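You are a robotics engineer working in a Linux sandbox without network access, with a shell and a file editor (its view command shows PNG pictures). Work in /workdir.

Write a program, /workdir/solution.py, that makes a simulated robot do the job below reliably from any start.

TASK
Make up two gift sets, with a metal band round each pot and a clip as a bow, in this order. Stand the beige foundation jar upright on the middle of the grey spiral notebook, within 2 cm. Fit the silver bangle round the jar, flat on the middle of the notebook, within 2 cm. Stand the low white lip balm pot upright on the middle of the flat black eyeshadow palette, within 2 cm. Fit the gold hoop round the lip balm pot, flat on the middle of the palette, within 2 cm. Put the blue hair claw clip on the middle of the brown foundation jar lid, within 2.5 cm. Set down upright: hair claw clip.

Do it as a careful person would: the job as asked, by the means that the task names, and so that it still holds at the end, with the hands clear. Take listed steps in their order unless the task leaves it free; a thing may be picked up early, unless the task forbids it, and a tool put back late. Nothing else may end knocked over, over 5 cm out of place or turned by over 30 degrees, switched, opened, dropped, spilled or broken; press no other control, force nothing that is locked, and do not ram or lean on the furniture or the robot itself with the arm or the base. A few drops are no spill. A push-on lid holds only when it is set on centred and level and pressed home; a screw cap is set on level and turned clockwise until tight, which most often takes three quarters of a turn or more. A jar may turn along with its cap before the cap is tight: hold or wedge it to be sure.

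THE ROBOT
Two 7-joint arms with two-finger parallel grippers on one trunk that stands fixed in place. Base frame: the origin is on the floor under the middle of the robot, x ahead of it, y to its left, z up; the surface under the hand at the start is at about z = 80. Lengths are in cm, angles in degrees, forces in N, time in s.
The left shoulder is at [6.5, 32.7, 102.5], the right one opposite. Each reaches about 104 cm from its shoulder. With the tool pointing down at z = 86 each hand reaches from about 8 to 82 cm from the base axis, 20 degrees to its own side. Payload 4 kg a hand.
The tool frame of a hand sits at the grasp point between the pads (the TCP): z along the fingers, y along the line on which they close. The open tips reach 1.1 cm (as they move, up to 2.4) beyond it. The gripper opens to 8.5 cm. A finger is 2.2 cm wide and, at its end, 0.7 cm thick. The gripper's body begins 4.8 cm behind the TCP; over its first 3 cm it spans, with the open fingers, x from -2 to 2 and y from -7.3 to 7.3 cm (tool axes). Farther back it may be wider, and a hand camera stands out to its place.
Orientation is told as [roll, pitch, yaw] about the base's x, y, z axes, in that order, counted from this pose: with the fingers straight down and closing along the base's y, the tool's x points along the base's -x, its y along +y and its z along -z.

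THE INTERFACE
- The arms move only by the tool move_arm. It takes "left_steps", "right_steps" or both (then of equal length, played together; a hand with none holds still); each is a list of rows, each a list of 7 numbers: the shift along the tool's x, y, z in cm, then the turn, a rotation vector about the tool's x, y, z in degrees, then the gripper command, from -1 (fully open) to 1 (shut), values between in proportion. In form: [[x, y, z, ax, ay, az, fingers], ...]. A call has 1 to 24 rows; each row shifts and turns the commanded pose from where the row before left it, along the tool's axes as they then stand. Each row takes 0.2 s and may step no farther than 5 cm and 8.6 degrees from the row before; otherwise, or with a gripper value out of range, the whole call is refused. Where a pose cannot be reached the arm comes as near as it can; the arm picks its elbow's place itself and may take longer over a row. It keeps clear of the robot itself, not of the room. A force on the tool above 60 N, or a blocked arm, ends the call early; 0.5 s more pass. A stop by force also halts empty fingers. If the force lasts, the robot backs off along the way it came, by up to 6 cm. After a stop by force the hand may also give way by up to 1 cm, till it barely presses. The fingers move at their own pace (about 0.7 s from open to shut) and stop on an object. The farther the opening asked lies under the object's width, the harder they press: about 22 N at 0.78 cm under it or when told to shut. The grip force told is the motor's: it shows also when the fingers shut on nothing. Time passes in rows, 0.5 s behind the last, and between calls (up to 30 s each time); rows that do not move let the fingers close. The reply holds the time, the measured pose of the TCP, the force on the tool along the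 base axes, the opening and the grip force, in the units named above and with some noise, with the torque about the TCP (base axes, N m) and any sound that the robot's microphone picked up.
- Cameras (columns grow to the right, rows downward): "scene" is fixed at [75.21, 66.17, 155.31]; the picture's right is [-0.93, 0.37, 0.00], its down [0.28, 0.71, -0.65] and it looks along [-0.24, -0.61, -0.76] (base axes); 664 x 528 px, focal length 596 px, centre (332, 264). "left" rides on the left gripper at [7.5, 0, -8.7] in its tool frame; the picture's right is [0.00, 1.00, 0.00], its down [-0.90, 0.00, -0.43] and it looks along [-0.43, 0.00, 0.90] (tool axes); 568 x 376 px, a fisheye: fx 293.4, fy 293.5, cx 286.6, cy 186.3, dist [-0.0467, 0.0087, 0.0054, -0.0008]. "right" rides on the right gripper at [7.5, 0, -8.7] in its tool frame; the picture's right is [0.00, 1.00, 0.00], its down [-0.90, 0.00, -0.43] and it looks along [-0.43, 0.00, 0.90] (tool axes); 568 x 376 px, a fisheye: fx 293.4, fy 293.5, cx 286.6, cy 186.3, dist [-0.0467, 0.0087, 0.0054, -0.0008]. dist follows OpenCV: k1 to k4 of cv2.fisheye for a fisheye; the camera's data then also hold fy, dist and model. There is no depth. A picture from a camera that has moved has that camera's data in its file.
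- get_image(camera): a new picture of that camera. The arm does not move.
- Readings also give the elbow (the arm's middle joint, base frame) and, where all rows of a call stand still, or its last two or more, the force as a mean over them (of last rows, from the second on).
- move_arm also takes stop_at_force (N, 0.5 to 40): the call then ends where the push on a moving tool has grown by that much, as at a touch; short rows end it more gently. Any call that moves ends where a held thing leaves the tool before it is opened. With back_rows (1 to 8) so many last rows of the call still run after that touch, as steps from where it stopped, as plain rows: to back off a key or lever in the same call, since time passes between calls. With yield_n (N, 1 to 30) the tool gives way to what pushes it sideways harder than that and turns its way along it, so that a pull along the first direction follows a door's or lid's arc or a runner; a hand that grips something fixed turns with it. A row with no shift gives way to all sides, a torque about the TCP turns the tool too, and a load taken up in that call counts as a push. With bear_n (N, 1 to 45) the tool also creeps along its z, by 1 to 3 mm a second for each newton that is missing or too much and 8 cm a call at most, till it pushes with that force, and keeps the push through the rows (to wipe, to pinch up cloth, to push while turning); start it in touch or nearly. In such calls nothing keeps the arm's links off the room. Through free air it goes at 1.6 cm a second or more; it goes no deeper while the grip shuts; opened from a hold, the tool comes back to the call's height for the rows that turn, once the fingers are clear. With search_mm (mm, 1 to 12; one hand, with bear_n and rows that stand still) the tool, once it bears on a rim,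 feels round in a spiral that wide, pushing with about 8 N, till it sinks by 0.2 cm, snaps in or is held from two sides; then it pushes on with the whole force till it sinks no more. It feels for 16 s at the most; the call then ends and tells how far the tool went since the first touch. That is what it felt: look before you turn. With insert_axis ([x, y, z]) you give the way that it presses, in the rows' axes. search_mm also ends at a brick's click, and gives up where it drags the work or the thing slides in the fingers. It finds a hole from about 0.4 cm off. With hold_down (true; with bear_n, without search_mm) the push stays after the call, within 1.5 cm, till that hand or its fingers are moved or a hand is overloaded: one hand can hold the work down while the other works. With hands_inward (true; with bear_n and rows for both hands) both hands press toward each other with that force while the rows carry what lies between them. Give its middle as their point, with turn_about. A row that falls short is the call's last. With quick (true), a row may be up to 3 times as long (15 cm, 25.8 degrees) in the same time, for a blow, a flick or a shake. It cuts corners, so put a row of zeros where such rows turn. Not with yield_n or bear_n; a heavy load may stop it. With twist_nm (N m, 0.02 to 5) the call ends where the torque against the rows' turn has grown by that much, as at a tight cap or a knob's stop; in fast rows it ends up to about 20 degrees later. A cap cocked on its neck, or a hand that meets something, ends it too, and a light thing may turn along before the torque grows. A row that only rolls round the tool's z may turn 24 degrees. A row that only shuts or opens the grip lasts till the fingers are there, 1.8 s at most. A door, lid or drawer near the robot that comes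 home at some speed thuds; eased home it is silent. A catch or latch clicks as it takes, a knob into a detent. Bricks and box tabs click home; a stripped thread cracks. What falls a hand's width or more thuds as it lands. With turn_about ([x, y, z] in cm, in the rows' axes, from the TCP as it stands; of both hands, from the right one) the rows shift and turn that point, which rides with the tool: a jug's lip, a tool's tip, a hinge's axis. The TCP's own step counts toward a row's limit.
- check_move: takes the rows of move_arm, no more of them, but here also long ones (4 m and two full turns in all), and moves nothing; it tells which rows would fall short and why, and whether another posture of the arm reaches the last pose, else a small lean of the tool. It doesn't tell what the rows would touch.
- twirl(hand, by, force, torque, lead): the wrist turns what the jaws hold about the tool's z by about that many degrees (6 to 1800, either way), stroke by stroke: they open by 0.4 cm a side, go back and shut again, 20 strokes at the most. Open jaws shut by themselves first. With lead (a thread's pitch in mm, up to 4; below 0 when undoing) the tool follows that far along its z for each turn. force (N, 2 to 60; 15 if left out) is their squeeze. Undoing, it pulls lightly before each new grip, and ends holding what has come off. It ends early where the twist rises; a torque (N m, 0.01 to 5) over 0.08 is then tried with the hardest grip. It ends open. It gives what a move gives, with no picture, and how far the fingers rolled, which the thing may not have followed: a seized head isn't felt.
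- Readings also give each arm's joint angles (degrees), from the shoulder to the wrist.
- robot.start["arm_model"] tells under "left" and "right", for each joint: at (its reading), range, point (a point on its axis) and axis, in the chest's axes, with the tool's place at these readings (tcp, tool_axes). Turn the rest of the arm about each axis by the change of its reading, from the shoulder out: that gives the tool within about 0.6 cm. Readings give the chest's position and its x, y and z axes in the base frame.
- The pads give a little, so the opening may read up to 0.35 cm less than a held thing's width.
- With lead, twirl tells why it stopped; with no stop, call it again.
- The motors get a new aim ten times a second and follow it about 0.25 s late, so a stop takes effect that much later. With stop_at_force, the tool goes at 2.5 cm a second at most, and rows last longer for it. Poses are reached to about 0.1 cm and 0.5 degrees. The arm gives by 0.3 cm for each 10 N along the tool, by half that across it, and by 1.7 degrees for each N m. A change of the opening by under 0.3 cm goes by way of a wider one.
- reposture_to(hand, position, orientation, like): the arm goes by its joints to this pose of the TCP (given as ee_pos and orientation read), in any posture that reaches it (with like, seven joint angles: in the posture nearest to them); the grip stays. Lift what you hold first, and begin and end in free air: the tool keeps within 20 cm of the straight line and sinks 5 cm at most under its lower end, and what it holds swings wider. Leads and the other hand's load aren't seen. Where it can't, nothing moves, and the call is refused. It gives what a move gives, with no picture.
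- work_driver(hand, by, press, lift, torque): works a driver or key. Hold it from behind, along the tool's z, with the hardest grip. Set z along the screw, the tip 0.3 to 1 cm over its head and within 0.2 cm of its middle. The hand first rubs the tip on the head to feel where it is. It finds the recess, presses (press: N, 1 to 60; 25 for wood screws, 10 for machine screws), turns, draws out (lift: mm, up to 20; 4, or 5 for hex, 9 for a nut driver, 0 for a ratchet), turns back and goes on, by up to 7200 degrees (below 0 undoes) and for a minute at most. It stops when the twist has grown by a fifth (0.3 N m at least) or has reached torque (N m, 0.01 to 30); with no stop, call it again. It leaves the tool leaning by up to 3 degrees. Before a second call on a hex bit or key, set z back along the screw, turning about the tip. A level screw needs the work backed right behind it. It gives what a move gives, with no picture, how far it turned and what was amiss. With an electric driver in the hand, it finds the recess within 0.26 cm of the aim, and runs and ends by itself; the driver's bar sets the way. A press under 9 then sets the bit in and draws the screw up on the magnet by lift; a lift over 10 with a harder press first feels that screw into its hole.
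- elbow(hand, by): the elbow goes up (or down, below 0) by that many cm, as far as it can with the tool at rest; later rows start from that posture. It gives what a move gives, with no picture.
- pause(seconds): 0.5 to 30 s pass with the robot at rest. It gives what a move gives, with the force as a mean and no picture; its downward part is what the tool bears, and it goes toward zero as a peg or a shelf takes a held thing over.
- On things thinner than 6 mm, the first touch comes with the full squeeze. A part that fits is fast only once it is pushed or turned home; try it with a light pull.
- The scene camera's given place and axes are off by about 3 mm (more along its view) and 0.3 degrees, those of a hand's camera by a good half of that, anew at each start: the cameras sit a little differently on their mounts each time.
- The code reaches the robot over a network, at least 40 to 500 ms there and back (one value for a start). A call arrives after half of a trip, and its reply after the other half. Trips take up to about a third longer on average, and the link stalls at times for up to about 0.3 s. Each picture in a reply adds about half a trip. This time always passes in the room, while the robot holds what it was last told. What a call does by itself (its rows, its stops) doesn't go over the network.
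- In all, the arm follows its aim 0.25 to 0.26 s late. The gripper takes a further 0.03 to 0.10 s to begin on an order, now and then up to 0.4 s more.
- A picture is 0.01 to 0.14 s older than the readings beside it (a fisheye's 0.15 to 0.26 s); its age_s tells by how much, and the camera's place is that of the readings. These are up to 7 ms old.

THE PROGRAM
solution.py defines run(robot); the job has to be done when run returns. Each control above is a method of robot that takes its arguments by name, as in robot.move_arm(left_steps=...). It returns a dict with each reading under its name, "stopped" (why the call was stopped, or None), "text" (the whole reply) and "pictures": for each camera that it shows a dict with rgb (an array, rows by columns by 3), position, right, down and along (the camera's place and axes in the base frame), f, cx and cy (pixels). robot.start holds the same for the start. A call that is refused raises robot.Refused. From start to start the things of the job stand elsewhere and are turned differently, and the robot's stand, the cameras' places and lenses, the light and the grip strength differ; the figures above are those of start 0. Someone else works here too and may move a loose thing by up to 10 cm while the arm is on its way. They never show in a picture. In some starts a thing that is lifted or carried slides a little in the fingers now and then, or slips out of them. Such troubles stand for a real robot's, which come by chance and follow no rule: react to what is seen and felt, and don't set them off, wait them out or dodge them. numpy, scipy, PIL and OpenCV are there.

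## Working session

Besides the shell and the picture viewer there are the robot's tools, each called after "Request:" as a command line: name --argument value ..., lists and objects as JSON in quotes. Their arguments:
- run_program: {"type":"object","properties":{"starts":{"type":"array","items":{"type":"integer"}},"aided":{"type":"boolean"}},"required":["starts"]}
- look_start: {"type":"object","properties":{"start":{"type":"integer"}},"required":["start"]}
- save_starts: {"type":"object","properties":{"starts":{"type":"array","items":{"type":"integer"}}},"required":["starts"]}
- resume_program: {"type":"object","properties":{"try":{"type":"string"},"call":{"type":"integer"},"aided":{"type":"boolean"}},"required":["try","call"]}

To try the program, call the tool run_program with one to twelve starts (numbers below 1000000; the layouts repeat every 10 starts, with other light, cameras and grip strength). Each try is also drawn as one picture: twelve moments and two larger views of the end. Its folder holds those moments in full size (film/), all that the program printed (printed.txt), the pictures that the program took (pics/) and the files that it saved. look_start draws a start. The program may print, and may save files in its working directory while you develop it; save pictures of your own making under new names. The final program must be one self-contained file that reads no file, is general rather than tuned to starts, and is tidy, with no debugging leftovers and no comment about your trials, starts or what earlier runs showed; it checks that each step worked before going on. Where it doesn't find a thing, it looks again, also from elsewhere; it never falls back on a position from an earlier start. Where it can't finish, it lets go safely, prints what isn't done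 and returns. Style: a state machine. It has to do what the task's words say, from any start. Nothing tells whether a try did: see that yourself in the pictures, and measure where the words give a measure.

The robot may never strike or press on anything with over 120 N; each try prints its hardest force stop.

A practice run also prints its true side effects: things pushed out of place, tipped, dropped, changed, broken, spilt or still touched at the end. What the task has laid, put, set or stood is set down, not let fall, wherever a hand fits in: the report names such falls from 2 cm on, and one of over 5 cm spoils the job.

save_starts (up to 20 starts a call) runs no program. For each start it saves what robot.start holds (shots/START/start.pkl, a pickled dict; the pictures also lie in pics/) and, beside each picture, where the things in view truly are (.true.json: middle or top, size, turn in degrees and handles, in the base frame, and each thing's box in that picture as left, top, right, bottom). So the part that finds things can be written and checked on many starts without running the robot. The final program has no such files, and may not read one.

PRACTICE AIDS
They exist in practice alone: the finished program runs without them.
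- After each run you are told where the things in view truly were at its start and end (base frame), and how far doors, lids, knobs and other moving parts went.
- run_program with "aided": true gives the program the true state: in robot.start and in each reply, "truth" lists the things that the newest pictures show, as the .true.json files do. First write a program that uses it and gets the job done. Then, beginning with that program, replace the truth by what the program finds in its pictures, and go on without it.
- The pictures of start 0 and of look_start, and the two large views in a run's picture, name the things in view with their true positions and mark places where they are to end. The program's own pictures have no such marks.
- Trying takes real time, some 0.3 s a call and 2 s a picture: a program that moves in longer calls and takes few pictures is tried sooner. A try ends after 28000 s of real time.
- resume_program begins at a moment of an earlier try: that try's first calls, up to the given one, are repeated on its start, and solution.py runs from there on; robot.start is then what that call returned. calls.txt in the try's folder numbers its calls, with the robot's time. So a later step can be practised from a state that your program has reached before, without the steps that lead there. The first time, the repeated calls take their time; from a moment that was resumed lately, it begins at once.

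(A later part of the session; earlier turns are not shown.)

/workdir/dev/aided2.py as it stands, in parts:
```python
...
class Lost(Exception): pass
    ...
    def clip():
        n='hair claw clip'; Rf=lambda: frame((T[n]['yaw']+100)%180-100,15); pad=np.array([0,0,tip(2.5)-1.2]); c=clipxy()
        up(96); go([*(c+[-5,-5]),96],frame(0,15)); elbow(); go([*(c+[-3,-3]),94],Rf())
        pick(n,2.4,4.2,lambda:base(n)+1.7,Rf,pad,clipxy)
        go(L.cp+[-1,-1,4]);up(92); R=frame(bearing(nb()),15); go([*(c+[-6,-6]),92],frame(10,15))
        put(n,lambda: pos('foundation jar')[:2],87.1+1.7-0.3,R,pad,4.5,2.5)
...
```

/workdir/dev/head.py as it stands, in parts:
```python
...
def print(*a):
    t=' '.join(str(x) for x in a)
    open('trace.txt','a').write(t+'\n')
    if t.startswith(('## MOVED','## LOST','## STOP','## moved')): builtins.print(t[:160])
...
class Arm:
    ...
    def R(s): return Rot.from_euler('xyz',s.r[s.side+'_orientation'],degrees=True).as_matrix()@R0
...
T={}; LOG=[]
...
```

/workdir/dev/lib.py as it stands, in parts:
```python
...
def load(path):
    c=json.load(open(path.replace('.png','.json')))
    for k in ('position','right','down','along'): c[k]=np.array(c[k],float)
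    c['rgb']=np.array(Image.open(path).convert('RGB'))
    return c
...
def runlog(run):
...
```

View /workdir/v/a.png

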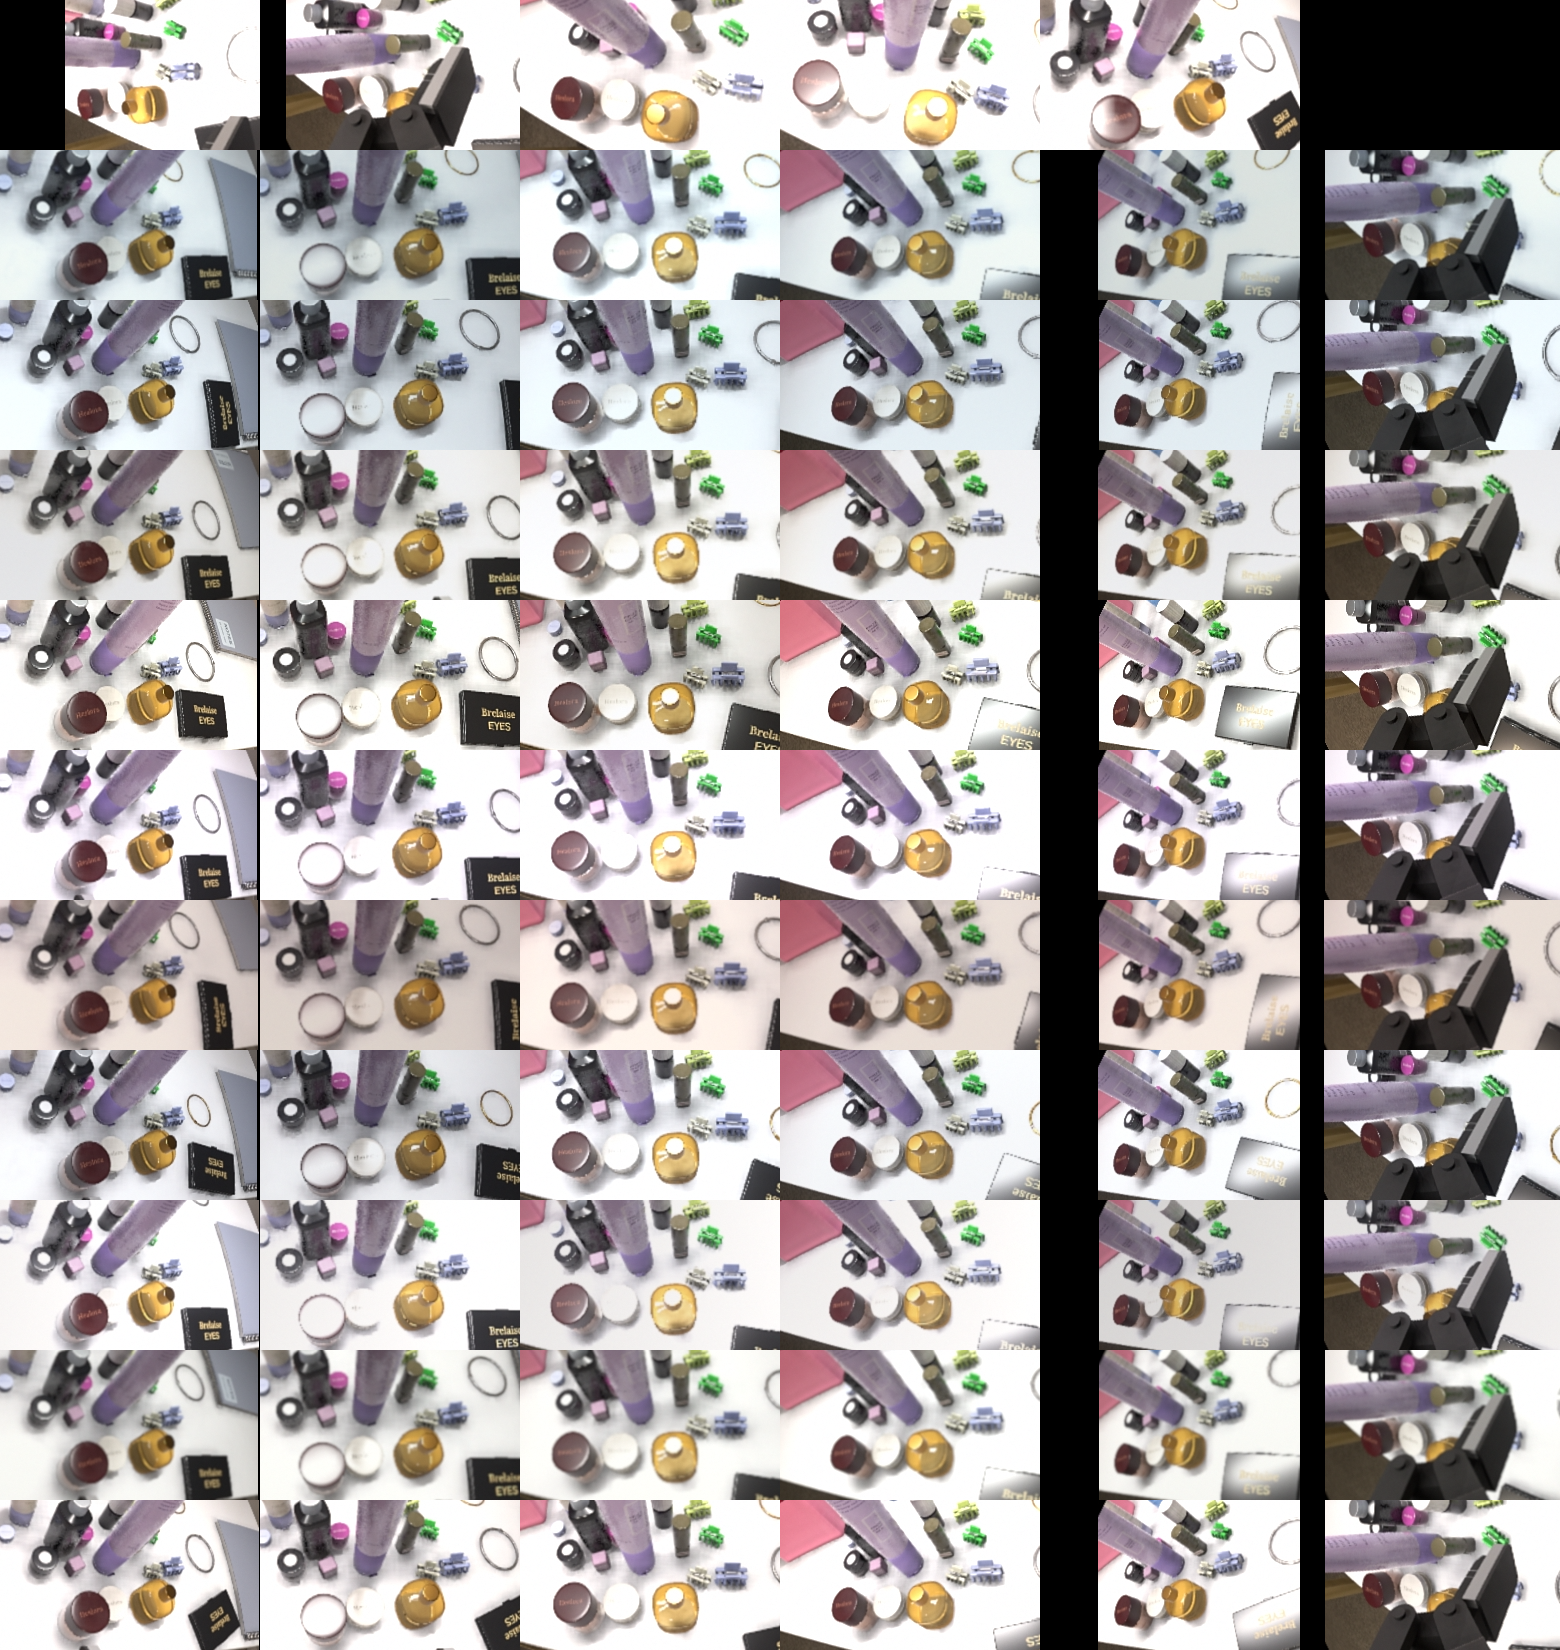

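```bash
cd /workdir; cat > dev/p1.py <<'E'
import numpy as np, cv2
from scipy import ndimage
from scipy.spatial.transform import Rotation
TABLE_Z=80.0
UP=np.array([0,0,1.])
def tip_depth(width):
    return np.sqrt(5.75**2-(width/2-0.55)**2)-3.32
def finger_boxes(width):
    y, z = width/2, tip_depth(width)
    one = [(-1.1, 1.1, y, y+0.85, z-1.9, z),
           (-1.1, 1.1, y, y+1.3, z-3.8, z-1.9),
           (-1.9, 1.9, y-0.2, y+3.1, z-5.6, z-3.8),
           (-1.9, 1.9, 0.5*y, max(y+3.1,6.3), -9.0, z-5.6)]
    return one + [(x0,x1,-y1,-y0,z0,z1) for x0,x1,y0,y1,z0,z1 in one] + [(-1.9,1.9,-2.6,2.6,-9.0,-4.8)]
def box_points(box, step):
    axes=[np.linspace(lo,hi,int(np.ceil((hi-lo)/step))+1) for lo,hi in zip(box[::2],box[1::2])]
    return np.stack(np.meshgrid(*axes,indexing='ij'),-1).reshape(-1,3)
class View:
    def __init__(self, picture, p, R, width):
        self.origin=np.array(picture['position'],np.float32)
        self.axes=np.array([picture['right'],picture['down'],picture['along']],np.float32)
        self.focal=np.array([picture['f'],picture['fy']],np.float32); self.centre=np.array([picture['cx'],picture['cy']],np.float32)
        self.dist=[float(k) for k in picture['dist']]
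        self.raw=np.asarray(picture['rgb'],np.float32)/255
        h,w=self.raw.shape[:2]
        hidden=(np.hypot(*np.meshgrid(np.arange(w)-self.centre[0],np.arange(h)-self.centre[1]))>1.0*self.focal[0]).astype(np.uint8)
        for b in finger_boxes(width):
            cv2.fillConvexPoly(hidden,cv2.convexHull(np.round(self.pixel(p+box_points(b,1.0)@R.T)).astype(np.int32)),1)
        self.clear=cv2.dilate(hidden,np.ones((9,9),np.uint8))==0
    def pixel(self,P):
        d=(np.asarray(P,np.float32)-self.origin)@self.axes.T
        r=np.hypot(d[...,0],d[...,1])+1e-6
        th=np.minimum(np.arctan2(r,d[...,2]),1.5); t2=th*th; k=self.dist
        s=th*(1+t2*(k[0]+t2*(k[1]+t2*(k[2]+t2*k[3]))))/r
        return self.centre+self.focal*d[...,:2]*s[...,None]
E
cat > dev/data.py <<'E'
import sys; sys.path.insert(0,'/workdir/dev')
from lib import *
RUNS=['004_start0']+[f'005_start{i}' for i in range(1,5)]+[f'006_start{i}' for i in range(5,11)]
E
python - <<'E'
import sys; sys.path.insert(0,'dev')
from data import *
from p1 import *
ims=[]
L=runlog('006_start5')
for tag in ['survey','pre foundation jar','held foundation jar','held hoop earring','pre hair claw clip','held hair claw clip']:
    e=[e for e in L if e['tag']==tag and e['cam']=='left'][-1]; c=load(e['file']); v=View(c,np.array(e['p']),np.array(e['R']),e['w'])
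    im=(v.raw**0.5*255).astype(np.uint8).copy(); cs,_=cv2.findContours(v.clear.astype(np.uint8),cv2.RETR_LIST,cv2.CHAIN_APPROX_NONE); cv2.drawContours(im,cs,-1,(255,0,0),1); ims.append(im)
Image.fromarray(np.vstack([np.hstack(ims[:3]),np.hstack(ims[3:])])).save('v/a.png')
for r in RUNS:
    out=[]
    for e in runlog(r)[::5]:
        if e['cam']!='left': continue
        c=load(e['file']); v=View(c,np.array(e['p']),np.array(e['R']),e['w']); px=v.raw[v.clear]; l=px.mean(1); lv=np.percentile(l,90)
        m=(px.max(1)<0.98)&(l>0.8*lv)&(np.ptp(px,axis=1)<0.2*l); k=np.median(px[m]/l[m,None],0)
        out.append('%.2f(%+.0f %+.0f)'%(lv,100*(k[0]-k[1]),100*(k[2]-k[1])))
    print(r,*out)
E
```

```text
004_start0 0.95(+5 -2) 1.00(+5 -0) 1.00(+5 -0) 1.00(+5 -2) 1.00(+5 -2) 1.00(+5 -3) 1.00(+5 -2) 1.00(+2 +4)
005_start1 0.97(-4 +2) 0.93(-4 +1) 0.84(-4 +2) 0.99(-5 +2) 0.84(-5 +2) 0.91(-5 +2) 0.87(-5 +2) 0.91(-5 +2) 0.83(-5 +1)
005_start2 0.86(-4 +2) 0.90(-4 +2) 0.87(-3 +3) 1.00(-3 +2) 0.90(-4 +3) 0.94(-4 +3) 0.95(-3 +3) 0.91(-4 +3) 0.90(-4 +3)
005_start3 1.00(+1 -2) 0.95(+0 -1) 0.95(+1 -1) 1.00(+1 -2) 0.86(+0 -1) 0.96(+0 -1) 0.98(+1 -1) 0.89(+0 -1) 0.98(+0 -0)
005_start4 1.00(+4 -5) 1.00(+3 -4) 1.00(+1 -2) 1.00(+1 -3) 0.97(+1 -2) 1.00(+2 -3) 0.91(+1 -2) 1.00(+2 -3) 1.00(+2 -3) 1.00(+2 -3) 0.89(+1 -2) 0.85(+1 -2)
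006_start5 1.00(+4 +3) 1.00(+4 +3) 1.00(+4 +5) 1.00(+4 +4) 1.00(+3 +5) 0.95(+2 +3) 1.00(+3 +4) 1.00(+3 +5) 1.00(+3 +5)
006_start6 0.85(+5 -3) 0.86(+6 -3) 0.80(+7 -1) 0.90(+6 -2) 0.76(+6 -2) 0.91(+6 -2) 0.78(+6 -1) 0.96(+7 -2) 0.96(+7 -1) 0.89(+6 -2) 0.82(+6 -1) 0.90(+6 -2)
006_start7 0.97(+0 +1) 0.97(-0 +1) 0.93(+1 +2) 0.92(-0 +1) 0.92(+0 +2) 0.91(+0 +2) 0.94(-0 +2) 0.95(-0 +2) 1.00(-0 +2) 0.99(-0 +2) 0.84(-0 +2)
006_start8 0.93(+1 -0) 1.00(+2 +0) 0.99(+1 -0) 0.90(+1 -0) 1.00(+1 +0) 0.91(+1 -0) 0.97(+1 -0) 1.00(+1 -0) 0.99(+1 -0) 0.98(+1 -0)
006_start9 0.97(+1 -2) 1.00(+1 -2) 0.94(+1 -1) 1.00(+1 -2) 0.93(+0 -2) 0.89(+0 -1) 0.98(+1 -2) 0.98(+1 -2) 1.00(+3 -3) 0.94(+0 -1)
006_start10 1.00(+4 -2) 1.00(+3 -1) 0.86(+3 -1) 1.00(+3 -1) 0.99(+3 -0) 1.00(+2 -0) 1.00(+3 -0) 0.95(+3 -0) 1.00(+3 -1)
```

View /workdir/v/a.png

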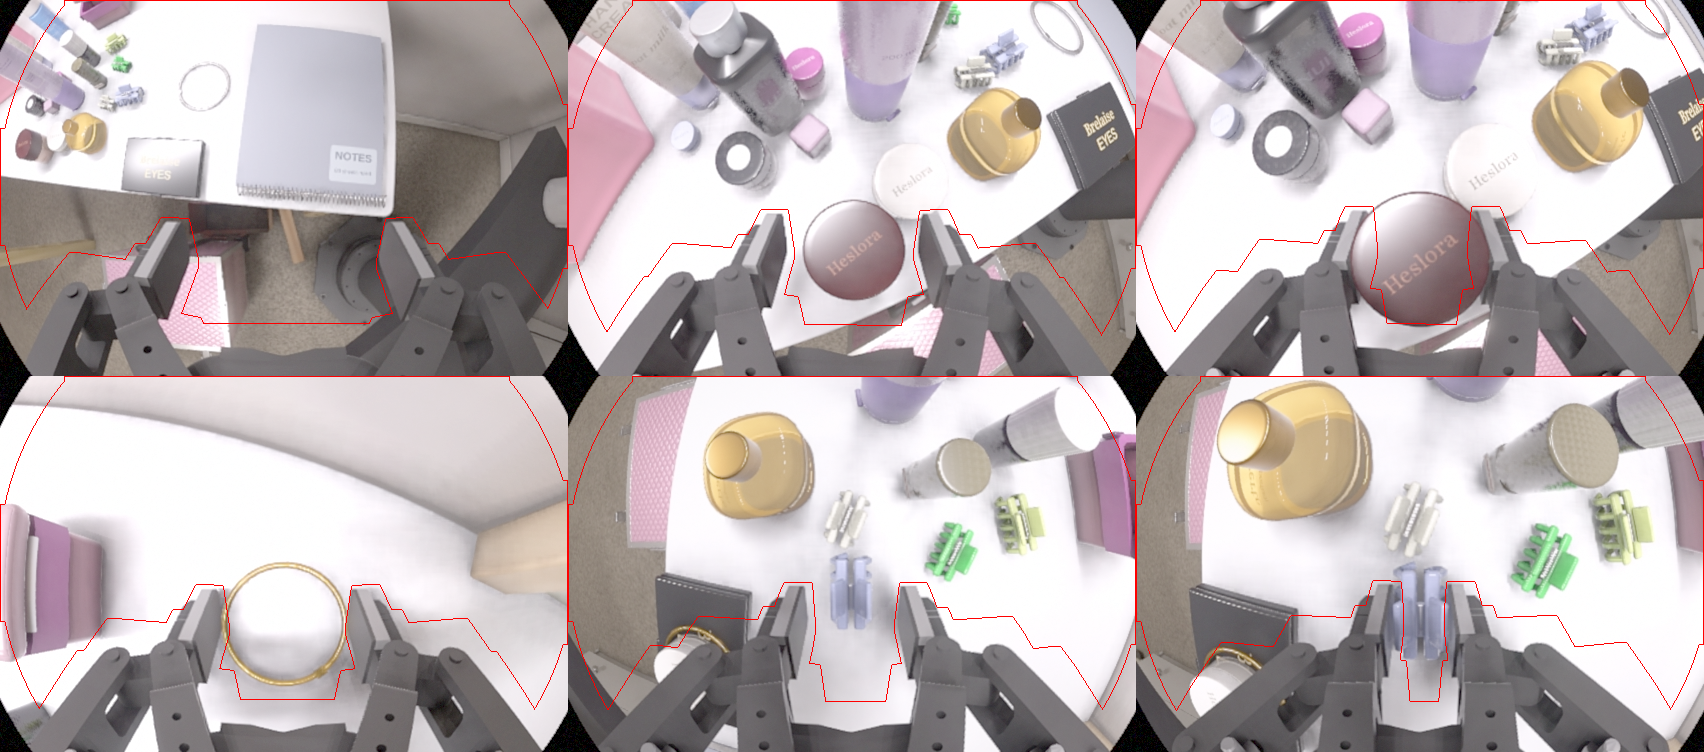

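```bash
cd /workdir; python - <<'E'
import re
s=open('dev/p1.py').read()
s=s.replace("(-1.9, 1.9, y-0.2, y+3.1","(-1.9, 1.9, y+0.4, y+3.1").replace("0.5*y, max","0.5*y+1.0, max").replace("np.ones((9,9)","np.ones((7,7)")
s=s.replace("    def pixel(self,P):","""        px=self.raw[self.clear]; l=px.mean(1); level=np.percentile(l,90)
        m=(px.max(1)<0.98)&(l>0.7*level)&(np.ptp(px,axis=1)<0.15*l)
        cast=np.median(px[m]/l[m,None],0) if m.sum()>500 else 1
        self.rgb=np.minimum(self.raw/(cast*level),1).astype(np.float32)
    def sample(self,image,P):
        uv=self.pixel(P)
        return cv2.remap(image,uv[...,0],uv[...,1],cv2.INTER_LINEAR)
    def pixel(self,P):""")
open('dev/p1.py','w').write(s)
E
cat >> dev/data.py <<'E'
def views(run,pred,View):
    out=[]
    for e in runlog(run):
        if e['cam']=='left' and pred(e['tag']):
            v=View(load(e['file']),np.array(e['p']),np.array(e['R']),e['w']); v.e=e; out.append(v)
    return out
def tpos(T,n):
    t=T[n]; c=np.array(t['centre'])
    if n=='hair claw clip':
        a=np.radians(t['yaw']); c[:2]+=0.6*np.array([-np.sin(a),np.cos(a)])
    return c
E
python - <<'E'
import sys; sys.path.insert(0,'dev')
from data import *
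from p1 import *
S={}
for r in RUNS:
    V=views(r,lambda t:t.startswith('survey'),View); T=V[-1].e['truth']; j=tpos(T,'foundation jar')
    a=np.linspace(0,6.28,24)[None]
    ring=lambda c,rr,z: np.stack([c[0]+rr*np.cos(a),c[1]+rr*np.sin(a),z+0*a],-1)
    P={'jarlid':ring(j,1.6,86),'pot':ring(tpos(T,'lip balm pot'),1.6,82.6),'clip':ring(tpos(T,'hair claw clip'),0.7,82.3),'note':ring(tpos(T,'spiral notebook'),5,81.1),'pal':ring(tpos(T,'eyeshadow palette'),3,81.5),
       'hoop':ring(tpos(T,'hoop earring'),2.85,80.2),'bangle':ring(tpos(T,'bangle'),3.45,80.25),'tube':ring(j+[2.2,-9.5,0],0.7,90),'tubecap':ring(j+[2.2,-9.5,0],0.7,82),'greyclip':ring(j+[-4.6,-13.8,0],0.5,81.7),'table':ring(tpos(T,'bangle'),2,80)}
    for k,p in P.items():
        cs=[]
        for v in V:
            ok=v.sample(v.clear.astype(np.float32),p)>0.9
            if ok.sum()>12: cs.append(np.median(v.sample(v.rgb,p)[ok],0))
        c=np.median(cs,0); S.setdefault(k,[]).append([c.mean(),(c[0]-c[1])/c.mean(),(c[2]-c[1])/c.mean()])
for k,v in S.items():
    v=np.array(v); print(k.ljust(9),'L %.2f..%.2f  r-g %+.2f..%+.2f  b-g %+.2f..%+.2f'%tuple(np.stack([v.min(0),v.max(0)],1).ravel()))
E
```

```text
jarlid    L 0.24..0.31  r-g +0.49..+0.66  b-g -0.00..+0.09
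pot       L 0.92..0.99  r-g -0.03..+0.02  b-g -0.04..+0.00
clip      L 0.50..0.69  r-g -0.07..-0.03  b-g +0.15..+0.26
note      L 0.50..0.72  r-g -0.05..-0.01  b-g +0.05..+0.09
pal       L 0.14..0.24  r-g -0.02..+0.04  b-g -0.03..+0.07
hoop      L 0.62..0.91  r-g +0.01..+0.10  b-g -0.14..-0.04
bangle    L 0.55..0.84  r-g -0.01..+0.02  b-g -0.02..+0.01
tube      L 0.47..0.61  r-g +0.08..+0.13  b-g +0.10..+0.17
tubecap   L 0.43..0.50  r-g +0.10..+0.13  b-g +0.29..+0.39
greyclip  L 0.48..0.81  r-g -0.02..+0.02  b-g -0.11..-0.03
table     L 0.93..1.00  r-g -0.04..-0.00  b-g -0.01..+0.01
```

```bash
cd /workdir; cat > dev/p2.py <<'E'
from p1 import *
from collections import namedtuple
def ramp(x,lo,hi): return np.clip((x-lo)/(hi-lo),0,1)
def shades(rgb):
    light=rgb.mean(-1); return light,(rgb[...,0]-rgb[...,1])/(light+0.03),(rgb[...,2]-rgb[...,1])/(light+0.03)
def maroon(l,r,b): return ramp(r,0.08,0.25)*ramp(l,0.65,0.45)*ramp(b,-0.25,-0.1)*ramp(b-0.4*r,0.08,0.0)
def white(l,r,b): return ramp(l,0.6,0.8)*ramp(np.hypot(r,b),0.14,0.07)
def blue(l,r,b): return ramp(b,0.08,0.15)*ramp(r-0.1*b,0.04,-0.01)*ramp(r,-0.25,-0.15)*ramp(l,0.2,0.3)
def grey(l,r,b): return ramp(b-r,0.03,0.07)*ramp(b-r,0.25,0.17)*ramp(l,0.25,0.35)*ramp(l,0.92,0.82)*ramp(r,0.04,0.01)
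def black(l,r,b): return ramp(l,0.5,0.28)*ramp(np.hypot(r,b),0.25,0.12)
def gold(l,r,b): return ramp(r-b,0.06,0.25)*ramp(b,-0.02,-0.08)
def silver(l,r,b): return ramp(np.hypot(r,b),0.14,0.07)*ramp(l,0.97,0.85)
Thing=namedtuple('Thing','name form length width height face colour')
JAR=Thing('foundation jar','pot',4.7,4.7,6.0,5.9,maroon)
POT=Thing('lip balm pot','pot',4.5,4.5,2.6,2.5,white)
BANGLE=Thing('bangle','band',7.4,7.4,0.5,0.25,silver)
HOOP=Thing('hoop earring','band',6.0,6.0,0.3,0.15,gold)
CLIP=Thing('hair claw clip','clip',4.1,2.4,3.2,2.0,blue)
NOTEBOOK=Thing('spiral notebook','mat',23.3,18.0,1.1,1.1,grey)
PALETTE=Thing('eyeshadow palette','mat',11.0,7.0,1.5,1.4,black)
def lattice(centre,half,res,axes=np.eye(3)):
    a,b=(np.arange(-round(h/res),round(h/res)+1)*res for h in np.broadcast_to(half,2))
    return (np.asarray(centre)+a[:,None,None]*axes[0]+b[None,:,None]*axes[1]).astype(np.float32)
def blur(a,s): return cv2.GaussianBlur(a,(0,0),s)
def evidence(views,P,res,colour):
    tot=np.zeros(P.shape[:2]+(4,),np.float32)
    for v in views:
        dist=np.linalg.norm(P-v.origin,axis=-1)
        w=cv2.erode((v.sample(v.clear.astype(np.float32),P)>0.99).astype(np.float32),np.ones((3,3)))*(30/dist)**2
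        if not w.any(): continue
        grain=float(np.median(dist[w>0])/v.focal[0]); 
        img=v.sample(blur(v.rgb,max(0.5,0.4*res/grain)),P)
        s=max(grain,0.7*res)/res
        sm=blur(img,s); gx,gy=np.gradient(sm,axis=(0,1))
        c,d,m=(blur(q.sum(-1),0.7) for q in (gx*gx-gy*gy,2*gx*gy,gx*gx+gy*gy))
        k=2*int(round(2.5*s))+1
        m=cv2.dilate(m,np.ones((k,k)))+3*(0.008/s)**2
        tot+=np.dstack([c/m,d/m,colour(*shades(img)),np.ones_like(m)]).astype(np.float32)*w[...,None]
    seen=(tot[...,3]>0).astype(np.float32)
    return [tot[...,i]/(tot[...,3]+1e-6) for i in range(3)]+[seen]
def outline_distance(thing,xy,yaw):
    if thing.form in('pot','band'): return np.hypot(xy[...,0],xy[...,1])-thing.width/2
    c,s=np.cos(np.radians(yaw)),np.sin(np.radians(yaw))
    return np.maximum(abs(xy[...,0]*c+xy[...,1]*s)-thing.length/2,abs(xy[...,1]*c-xy[...,0]*s)-thing.width/2)
def match(thing,fields,res,yaw):
    d=outline_distance(thing,lattice([0,0,0],np.hypot(thing.length,thing.width)/2*(1 if thing.form in('mat','clip') else .71)+1.3,res),yaw)
    nx,ny=np.gradient(d/res); line=lambda at: np.exp(-0.5*((d-at)/(0.6*res))**2)
    c,s,col,seen=fields
    corr=lambda f,k: cv2.filter2D(f,-1,(k/1).astype(np.float32),borderType=cv2.BORDER_CONSTANT)
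    mean=lambda f,k: corr(f,k)/np.maximum(corr(seen,k),0.5*k.sum())
    if thing.form=='band':
        rim=line(0.04)+line(-thing.height-0.04); inner=line(-thing.height/2); outer=line(0.5)+line(-thing.height-0.5)
    else:
        rim=line(0); inner=1.0*(d<0); outer=1.0*((d>0.2)&(d<1.2))
    edge=(corr(c,rim*(nx*nx-ny*ny))+corr(s,rim*2*nx*ny))/np.maximum(corr(seen,rim),0.5*rim.sum())
    return edge,mean(col,inner),mean(col,outer)
E
cat > dev/t_glob.py <<'E'
import sys,time; sys.path.insert(0,'dev')
from data import *
from p2 import *
import p2
def score(th,e,i,o):
    if th is CLIP: return i-o
    if th is POT: return e*i
    if th.form=='band': return e*(0.3+np.clip(i-o,0,0.5))/0.8
    return (e+0.3)*(i-0.5*o)/1.3
for r in RUNS:
    V=views(r,lambda t:t.startswith('survey'),View); T=V[-1].e['truth']; out=[]
    for th in (JAR,POT,BANGLE,HOOP,CLIP,NOTEBOOK,PALETTE):
        res=0.4 if th.form=='mat' else 0.15
        P=lattice([65,12,80+th.face],(35,45),res); F=evidence(V,P,res,th.colour)
        best=None
        for yaw in ([0] if th.form in('pot','band') else range(0,180,15 if th is CLIP else 3)):
            m=match(th,F,res,yaw); s=score(th,*m)
            if best is None: best=s; M=np.array(m); Y=s*0+yaw
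            else: k=s>best; best=np.where(k,s,best); M=np.where(k,m,M); Y[k]=yaw
        d=np.linalg.norm(P[...,:2]-tpos(T,th.name)[:2],axis=-1); near=d<1.5; far=d>(3 if th.form!='mat' else 8)
        k=np.unravel_index(np.argmax(np.where(near,best,-9)),d.shape); k2=np.unravel_index(np.argmax(np.where(far,best,-9)),d.shape)
        out.append('%s %.2f/%.2f e%.2f [%.2f %.2f %.2f]'%(th.name.split()[-1][:4],best[k],best[k2],d[k],*M[:,k[0],k[1]])+(' @%s'%np.round(P[k2][:2]) if best[k2]>0.7*best[k] else ''))
    print(r[4:],' | '.join(out),flush=True)
E
time python dev/t_glob.py
```

```text
start0 jar 0.32/0.12 e0.05 [0.57 0.50 0.02] | pot 0.26/0.25 e0.10 [0.28 0.94 0.67] @[100.  19.] | bang 0.56/0.16 e0.11 [0.56 0.82 0.01] | earr 0.47/0.13 e0.10 [0.55 0.39 0.00] | clip 0.40/0.45 e0.41 [0.05 0.41 0.01] @[90. 21.] | note 0.23/0.12 e0.14 [0.43 0.41 0.00] | pale 0.51/0.29 e0.14 [0.57 0.79 0.07]
start1 jar 0.33/0.13 e0.20 [0.49 0.57 0.03] | pot 0.35/0.19 e0.11 [0.38 0.93 0.50] | bang 0.58/0.13 e0.11 [0.58 0.95 0.38] | earr 0.45/0.18 e0.10 [0.54 0.36 0.00] | clip 0.75/0.23 e0.10 [0.10 0.80 0.05] | note 0.61/0.21 e0.63 [0.57 0.93 0.02] | pale 0.28/0.30 e0.00 [0.46 0.60 0.25] @[62. 54.]
start2 jar 0.37/0.16 e0.15 [0.51 0.61 0.04] | pot 0.34/0.19 e0.11 [0.36 0.93 0.52] | bang 0.61/0.12 e0.18 [0.61 0.98 0.22] | earr 0.55/0.17 e0.10 [0.55 0.57 0.00] | clip 0.72/0.26 e0.18 [0.08 0.75 0.03] | note 0.51/0.20 e0.20 [0.45 0.89 0.00] | pale 0.32/0.25 e0.28 [0.48 0.61 0.16] @[35.  3.]
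start3 jar 0.32/0.18 e0.32 [0.46 0.57 0.04] | pot 0.32/0.19 e0.20 [0.34 0.94 0.55] | bang 0.56/0.13 e0.16 [0.56 0.92 0.17] | earr 0.49/0.16 e0.11 [0.51 0.48 0.00] | clip 0.59/0.31 e0.09 [0.11 0.60 0.01] | note 0.45/0.20 e0.58 [0.53 0.70 0.00] | pale 0.29/0.30 e0.10 [0.47 0.55 0.12] @[33.  8.]
start4 jar 0.39/0.11 e0.42 [0.56 0.62 0.06] | pot 0.39/0.18 e0.35 [0.42 0.93 0.52] | bang 0.58/0.12 e0.14 [0.58 0.96 0.25] | earr 0.55/0.15 e0.39 [0.55 0.68 0.00] | clip 0.68/0.24 e0.39 [0.09 0.71 0.02] | note 0.51/0.20 e0.50 [0.56 0.78 0.00] | pale 0.33/0.27 e0.36 [0.57 0.51 0.04] @[32.  5.]
start5 jar 0.36/0.12 e0.35 [0.56 0.57 0.04] | pot 0.27/0.21 e0.30 [0.28 0.94 0.63] @[74. -4.] | bang 0.58/0.11 e0.36 [0.58 0.93 0.07] | earr 0.49/0.15 e0.32 [0.52 0.45 0.00] | clip 0.60/0.29 e0.50 [0.09 0.61 0.02] | note 0.52/0.20 e0.51 [0.47 0.88 0.00] | pale 0.25/0.32 e0.30 [0.48 0.51 0.18] @[31.  7.]
start6 jar 0.39/0.13 e0.11 [0.54 0.63 0.05] | pot 0.34/0.24 e0.16 [0.37 0.91 0.50] @[74.  1.] | bang 0.63/0.14 e0.11 [0.63 0.99 0.27] | earr 0.50/0.17 e0.29 [0.54 0.45 0.00] | clip 0.77/0.21 e0.19 [0.10 0.80 0.03] | note 0.56/0.19 e0.36 [0.52 0.89 0.00] | pale 0.33/0.36 e0.10 [0.49 0.60 0.11] @[30. 10.]
start7 jar 0.40/0.13 e0.05 [0.57 0.61 0.04] | pot 0.34/0.19 e0.11 [0.37 0.91 0.52] | bang 0.49/0.12 e0.25 [0.57 0.89 0.50] | earr 0.60/0.15 e0.05 [0.60 0.55 0.00] | clip 0.71/0.26 e0.20 [0.09 0.74 0.03] | note 0.52/0.20 e0.36 [0.45 0.90 0.00] | pale 0.35/0.29 e0.36 [0.55 0.56 0.05] @[35. 11.]
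start8 jar 0.38/0.16 e0.16 [0.56 0.59 0.02] | pot 0.26/0.19 e0.29 [0.28 0.93 0.63] @[41.  1.] | bang 0.59/0.10 e0.22 [0.59 0.94 0.07] | earr 0.51/0.16 e0.20 [0.51 0.52 0.00] | clip 0.51/0.29 e0.74 [0.07 0.53 0.02] | note 0.51/0.19 e0.51 [0.46 0.89 0.01] | pale 0.25/0.32 e0.41 [0.47 0.52 0.21] @[31.  7.]
start9 jar 0.37/0.17 e0.25 [0.55 0.59 0.04] | pot 0.35/0.24 e0.16 [0.38 0.93 0.51] | bang 0.64/0.12 e0.10 [0.64 0.99 0.23] | earr 0.36/0.18 e0.22 [0.50 0.28 0.00] | clip 0.72/0.26 e0.29 [0.08 0.74 0.02] | note 0.61/0.21 e0.22 [0.61 0.88 0.00] | pale 0.29/0.31 e0.10 [0.46 0.56 0.14] @[31.  6.]
start10 jar 0.36/0.13 e0.18 [0.52 0.59 0.04] | pot 0.32/0.18 e0.25 [0.34 0.94 0.60] | bang 0.60/0.11 e0.07 [0.60 0.94 0.10] | earr 0.48/0.16 e0.10 [0.52 0.44 0.00] | clip 0.69/0.24 e0.24 [0.09 0.71 0.02] | note 0.51/0.19 e0.14 [0.44 0.89 0.01] | pale 0.32/0.32 e0.14 [0.49 0.57 0.07] @[31.  6.]
real	3m0.262s
user	2m57.278s
sys	0m2.849s
```

```bash
cd /workdir; cat > dev/p3.py <<'E'
from p2 import *
def bare_table(view):
    sm=blur(view.rgb,1.0); l,r,b=shades(sm)
    slope=np.hypot(*np.gradient(l))
    m=(view.clear&(l>0.68)&(np.hypot(r,b)<0.06)&(slope<0.012)).astype(np.uint8)
    m=cv2.morphologyEx(m,cv2.MORPH_OPEN,np.ones((3,3)))
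    n,lab,st,_=cv2.connectedComponentsWithStats(m,connectivity=4)
    big=st[:,cv2.CC_STAT_AREA]>4000; big[0]=False
    return big[lab]
E
python - <<'E'
import sys; sys.path.insert(0,'dev')
from data import *
from p3 import *
rows=[]
for r in ['006_start5','006_start6','005_start4','006_start9']:
    V=views(r,lambda t:t.startswith('survey') or t in('home','hover hoop earring'),View); row=[]
    for v in [V[0],V[2],V[4],V[6],V[7]]:
        im=(v.rgb*255).astype(np.uint8).copy(); m=bare_table(v); im[m]=(im[m]*[0.6,1,0.6]).astype(np.uint8); row.append(cv2.resize(im,None,fx=.7,fy=.7,interpolation=cv2.INTER_AREA))
    rows.append(np.hstack(row))
Image.fromarray(np.vstack(rows)).save('v/a.png')
E
```

```text
(no output)
```

View /workdir/v/a.png

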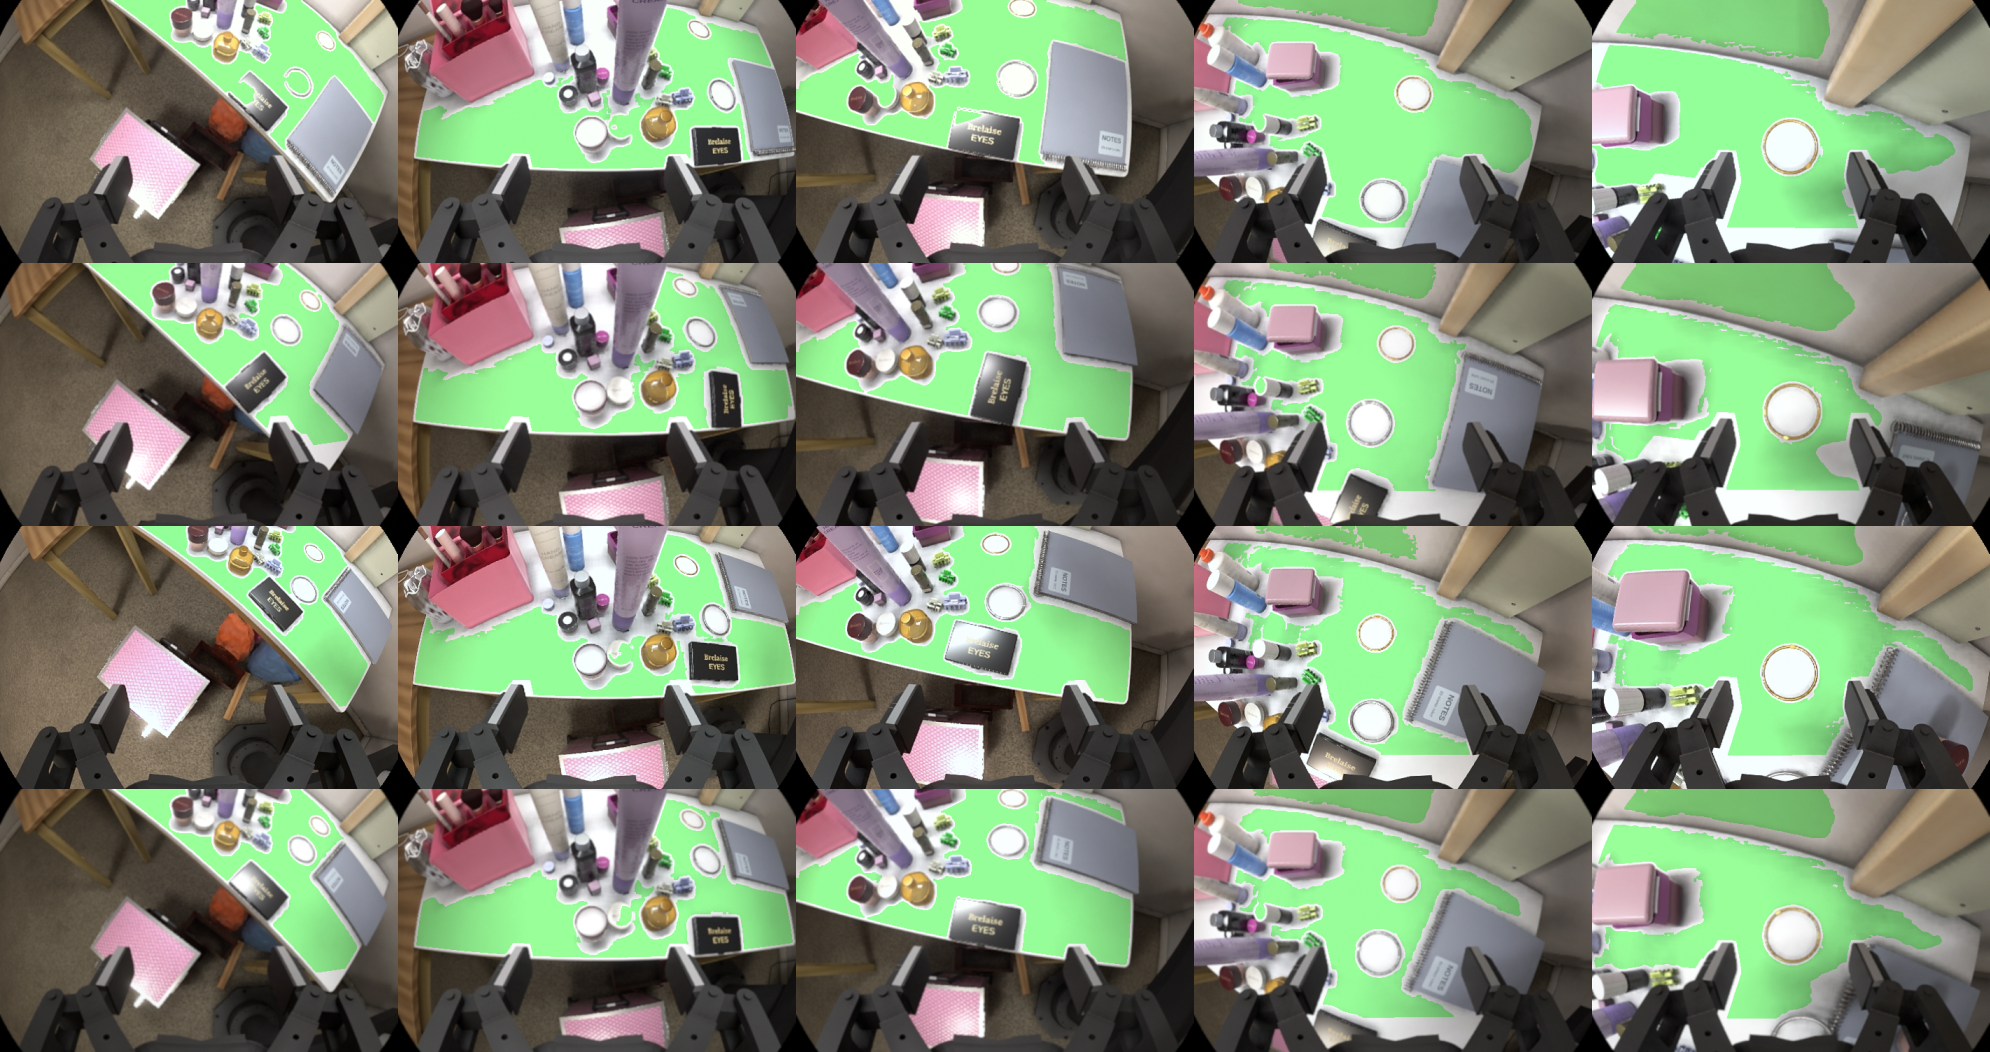

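```bash
cd /workdir; cat > dev/p3.py <<'E'
from p2 import *
def bare_table(view,least,steep,dim):
    l,r,b=shades(blur(view.rgb,0.8))
    m=(view.clear&(l>dim)&(np.hypot(r,b)<0.06)&(np.hypot(*np.gradient(l))<steep)).astype(np.uint8)
    m=cv2.morphologyEx(m,cv2.MORPH_OPEN,np.ones((3,3)))
    n,lab,st,_=cv2.connectedComponentsWithStats(m,connectivity=4)
    area=st[:,cv2.CC_STAT_AREA]; area[0]=0
    return ((area>=min(least,area.max()))&(area>0))[lab].astype(np.float32)
CELL=0.4
GRID=lattice([65,15,80],(45,55),CELL)
def table_outline(views):
    seen=sum(v.sample(bare_table(v,1e9,0.012,0.68),GRID)>0.9 for v in views)>=1
    lab,n=ndimage.label(seen); big=lab==np.argmax(np.bincount(lab.ravel())[1:])+1
    hull=cv2.convexHull(cv2.findNonZero(big.astype(np.uint8)))
    return cv2.fillConvexPoly(np.zeros(big.shape,np.uint8),hull,1)>0
def carve(views,table,least,steep,dim,need):
    Z=np.arange(0,36,0.5); cells=GRID[table]
    P=cells[:,None]+Z[None,:,None].astype(np.float32)*UP.astype(np.float32)
    votes=np.zeros(P.shape[:2],np.uint8)
    for v in views:
        m=bare_table(v,least,steep,dim)>0
        uv=np.round(v.pixel(P)).astype(int); ok=(uv>=0).all(-1)&(uv<m.shape[::-1]).all(-1)&(P[...,2]<v.origin[2]-5)
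        hit=v.origin+(P-v.origin)*((80-v.origin[2])/np.minimum(P[...,2]-v.origin[2],-1))[...,None]
        ij=np.round((hit[...,:2]-GRID[0,0,:2])/CELL).astype(int); ok&=(ij>=0).all(-1)&(ij<table.shape).all(-1)
        ok[ok]=m[uv[ok][:,1],uv[ok][:,0]]&table[ij[ok][:,0],ij[ok][:,1]]
        votes+=ok
    free=np.cumsum(votes,1)>=need if False else votes>=need
    H=np.full(table.shape,40.); H[table]=np.where(free.any(1),Z[free.argmax(1)],40)
    return H
E
cat > dev/t_map.py <<'E'
import sys,time; sys.path.insert(0,'dev')
from data import *
from p3 import *
def show(H):
    im=cv2.applyColorMap(np.clip(np.sqrt(H/40)*255,0,255).astype(np.uint8),cv2.COLORMAP_TURBO)[...,::-1]
    return cv2.resize(im[::-1,::-1][20:200,45:235],None,fx=3.3,fy=3.3,interpolation=cv2.INTER_NEAREST)
rows=[]
for r in ['006_start5','006_start9']:
    V=views(r,lambda t:t.startswith('survey') or t in('home',),View); t=time.time()
    table=table_outline(V[:6])
    rows.append(np.hstack([show(carve(V,table,*a)) for a in ((4000,0.012,0.68,1),(300,0.03,0.62,1),(100,0.05,0.62,2))])); print(time.time()-t)
Image.fromarray(np.vstack(rows)).save('v/a.png')
E
python dev/t_map.py
```

```text
16.905613660812378
19.665611743927002
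```

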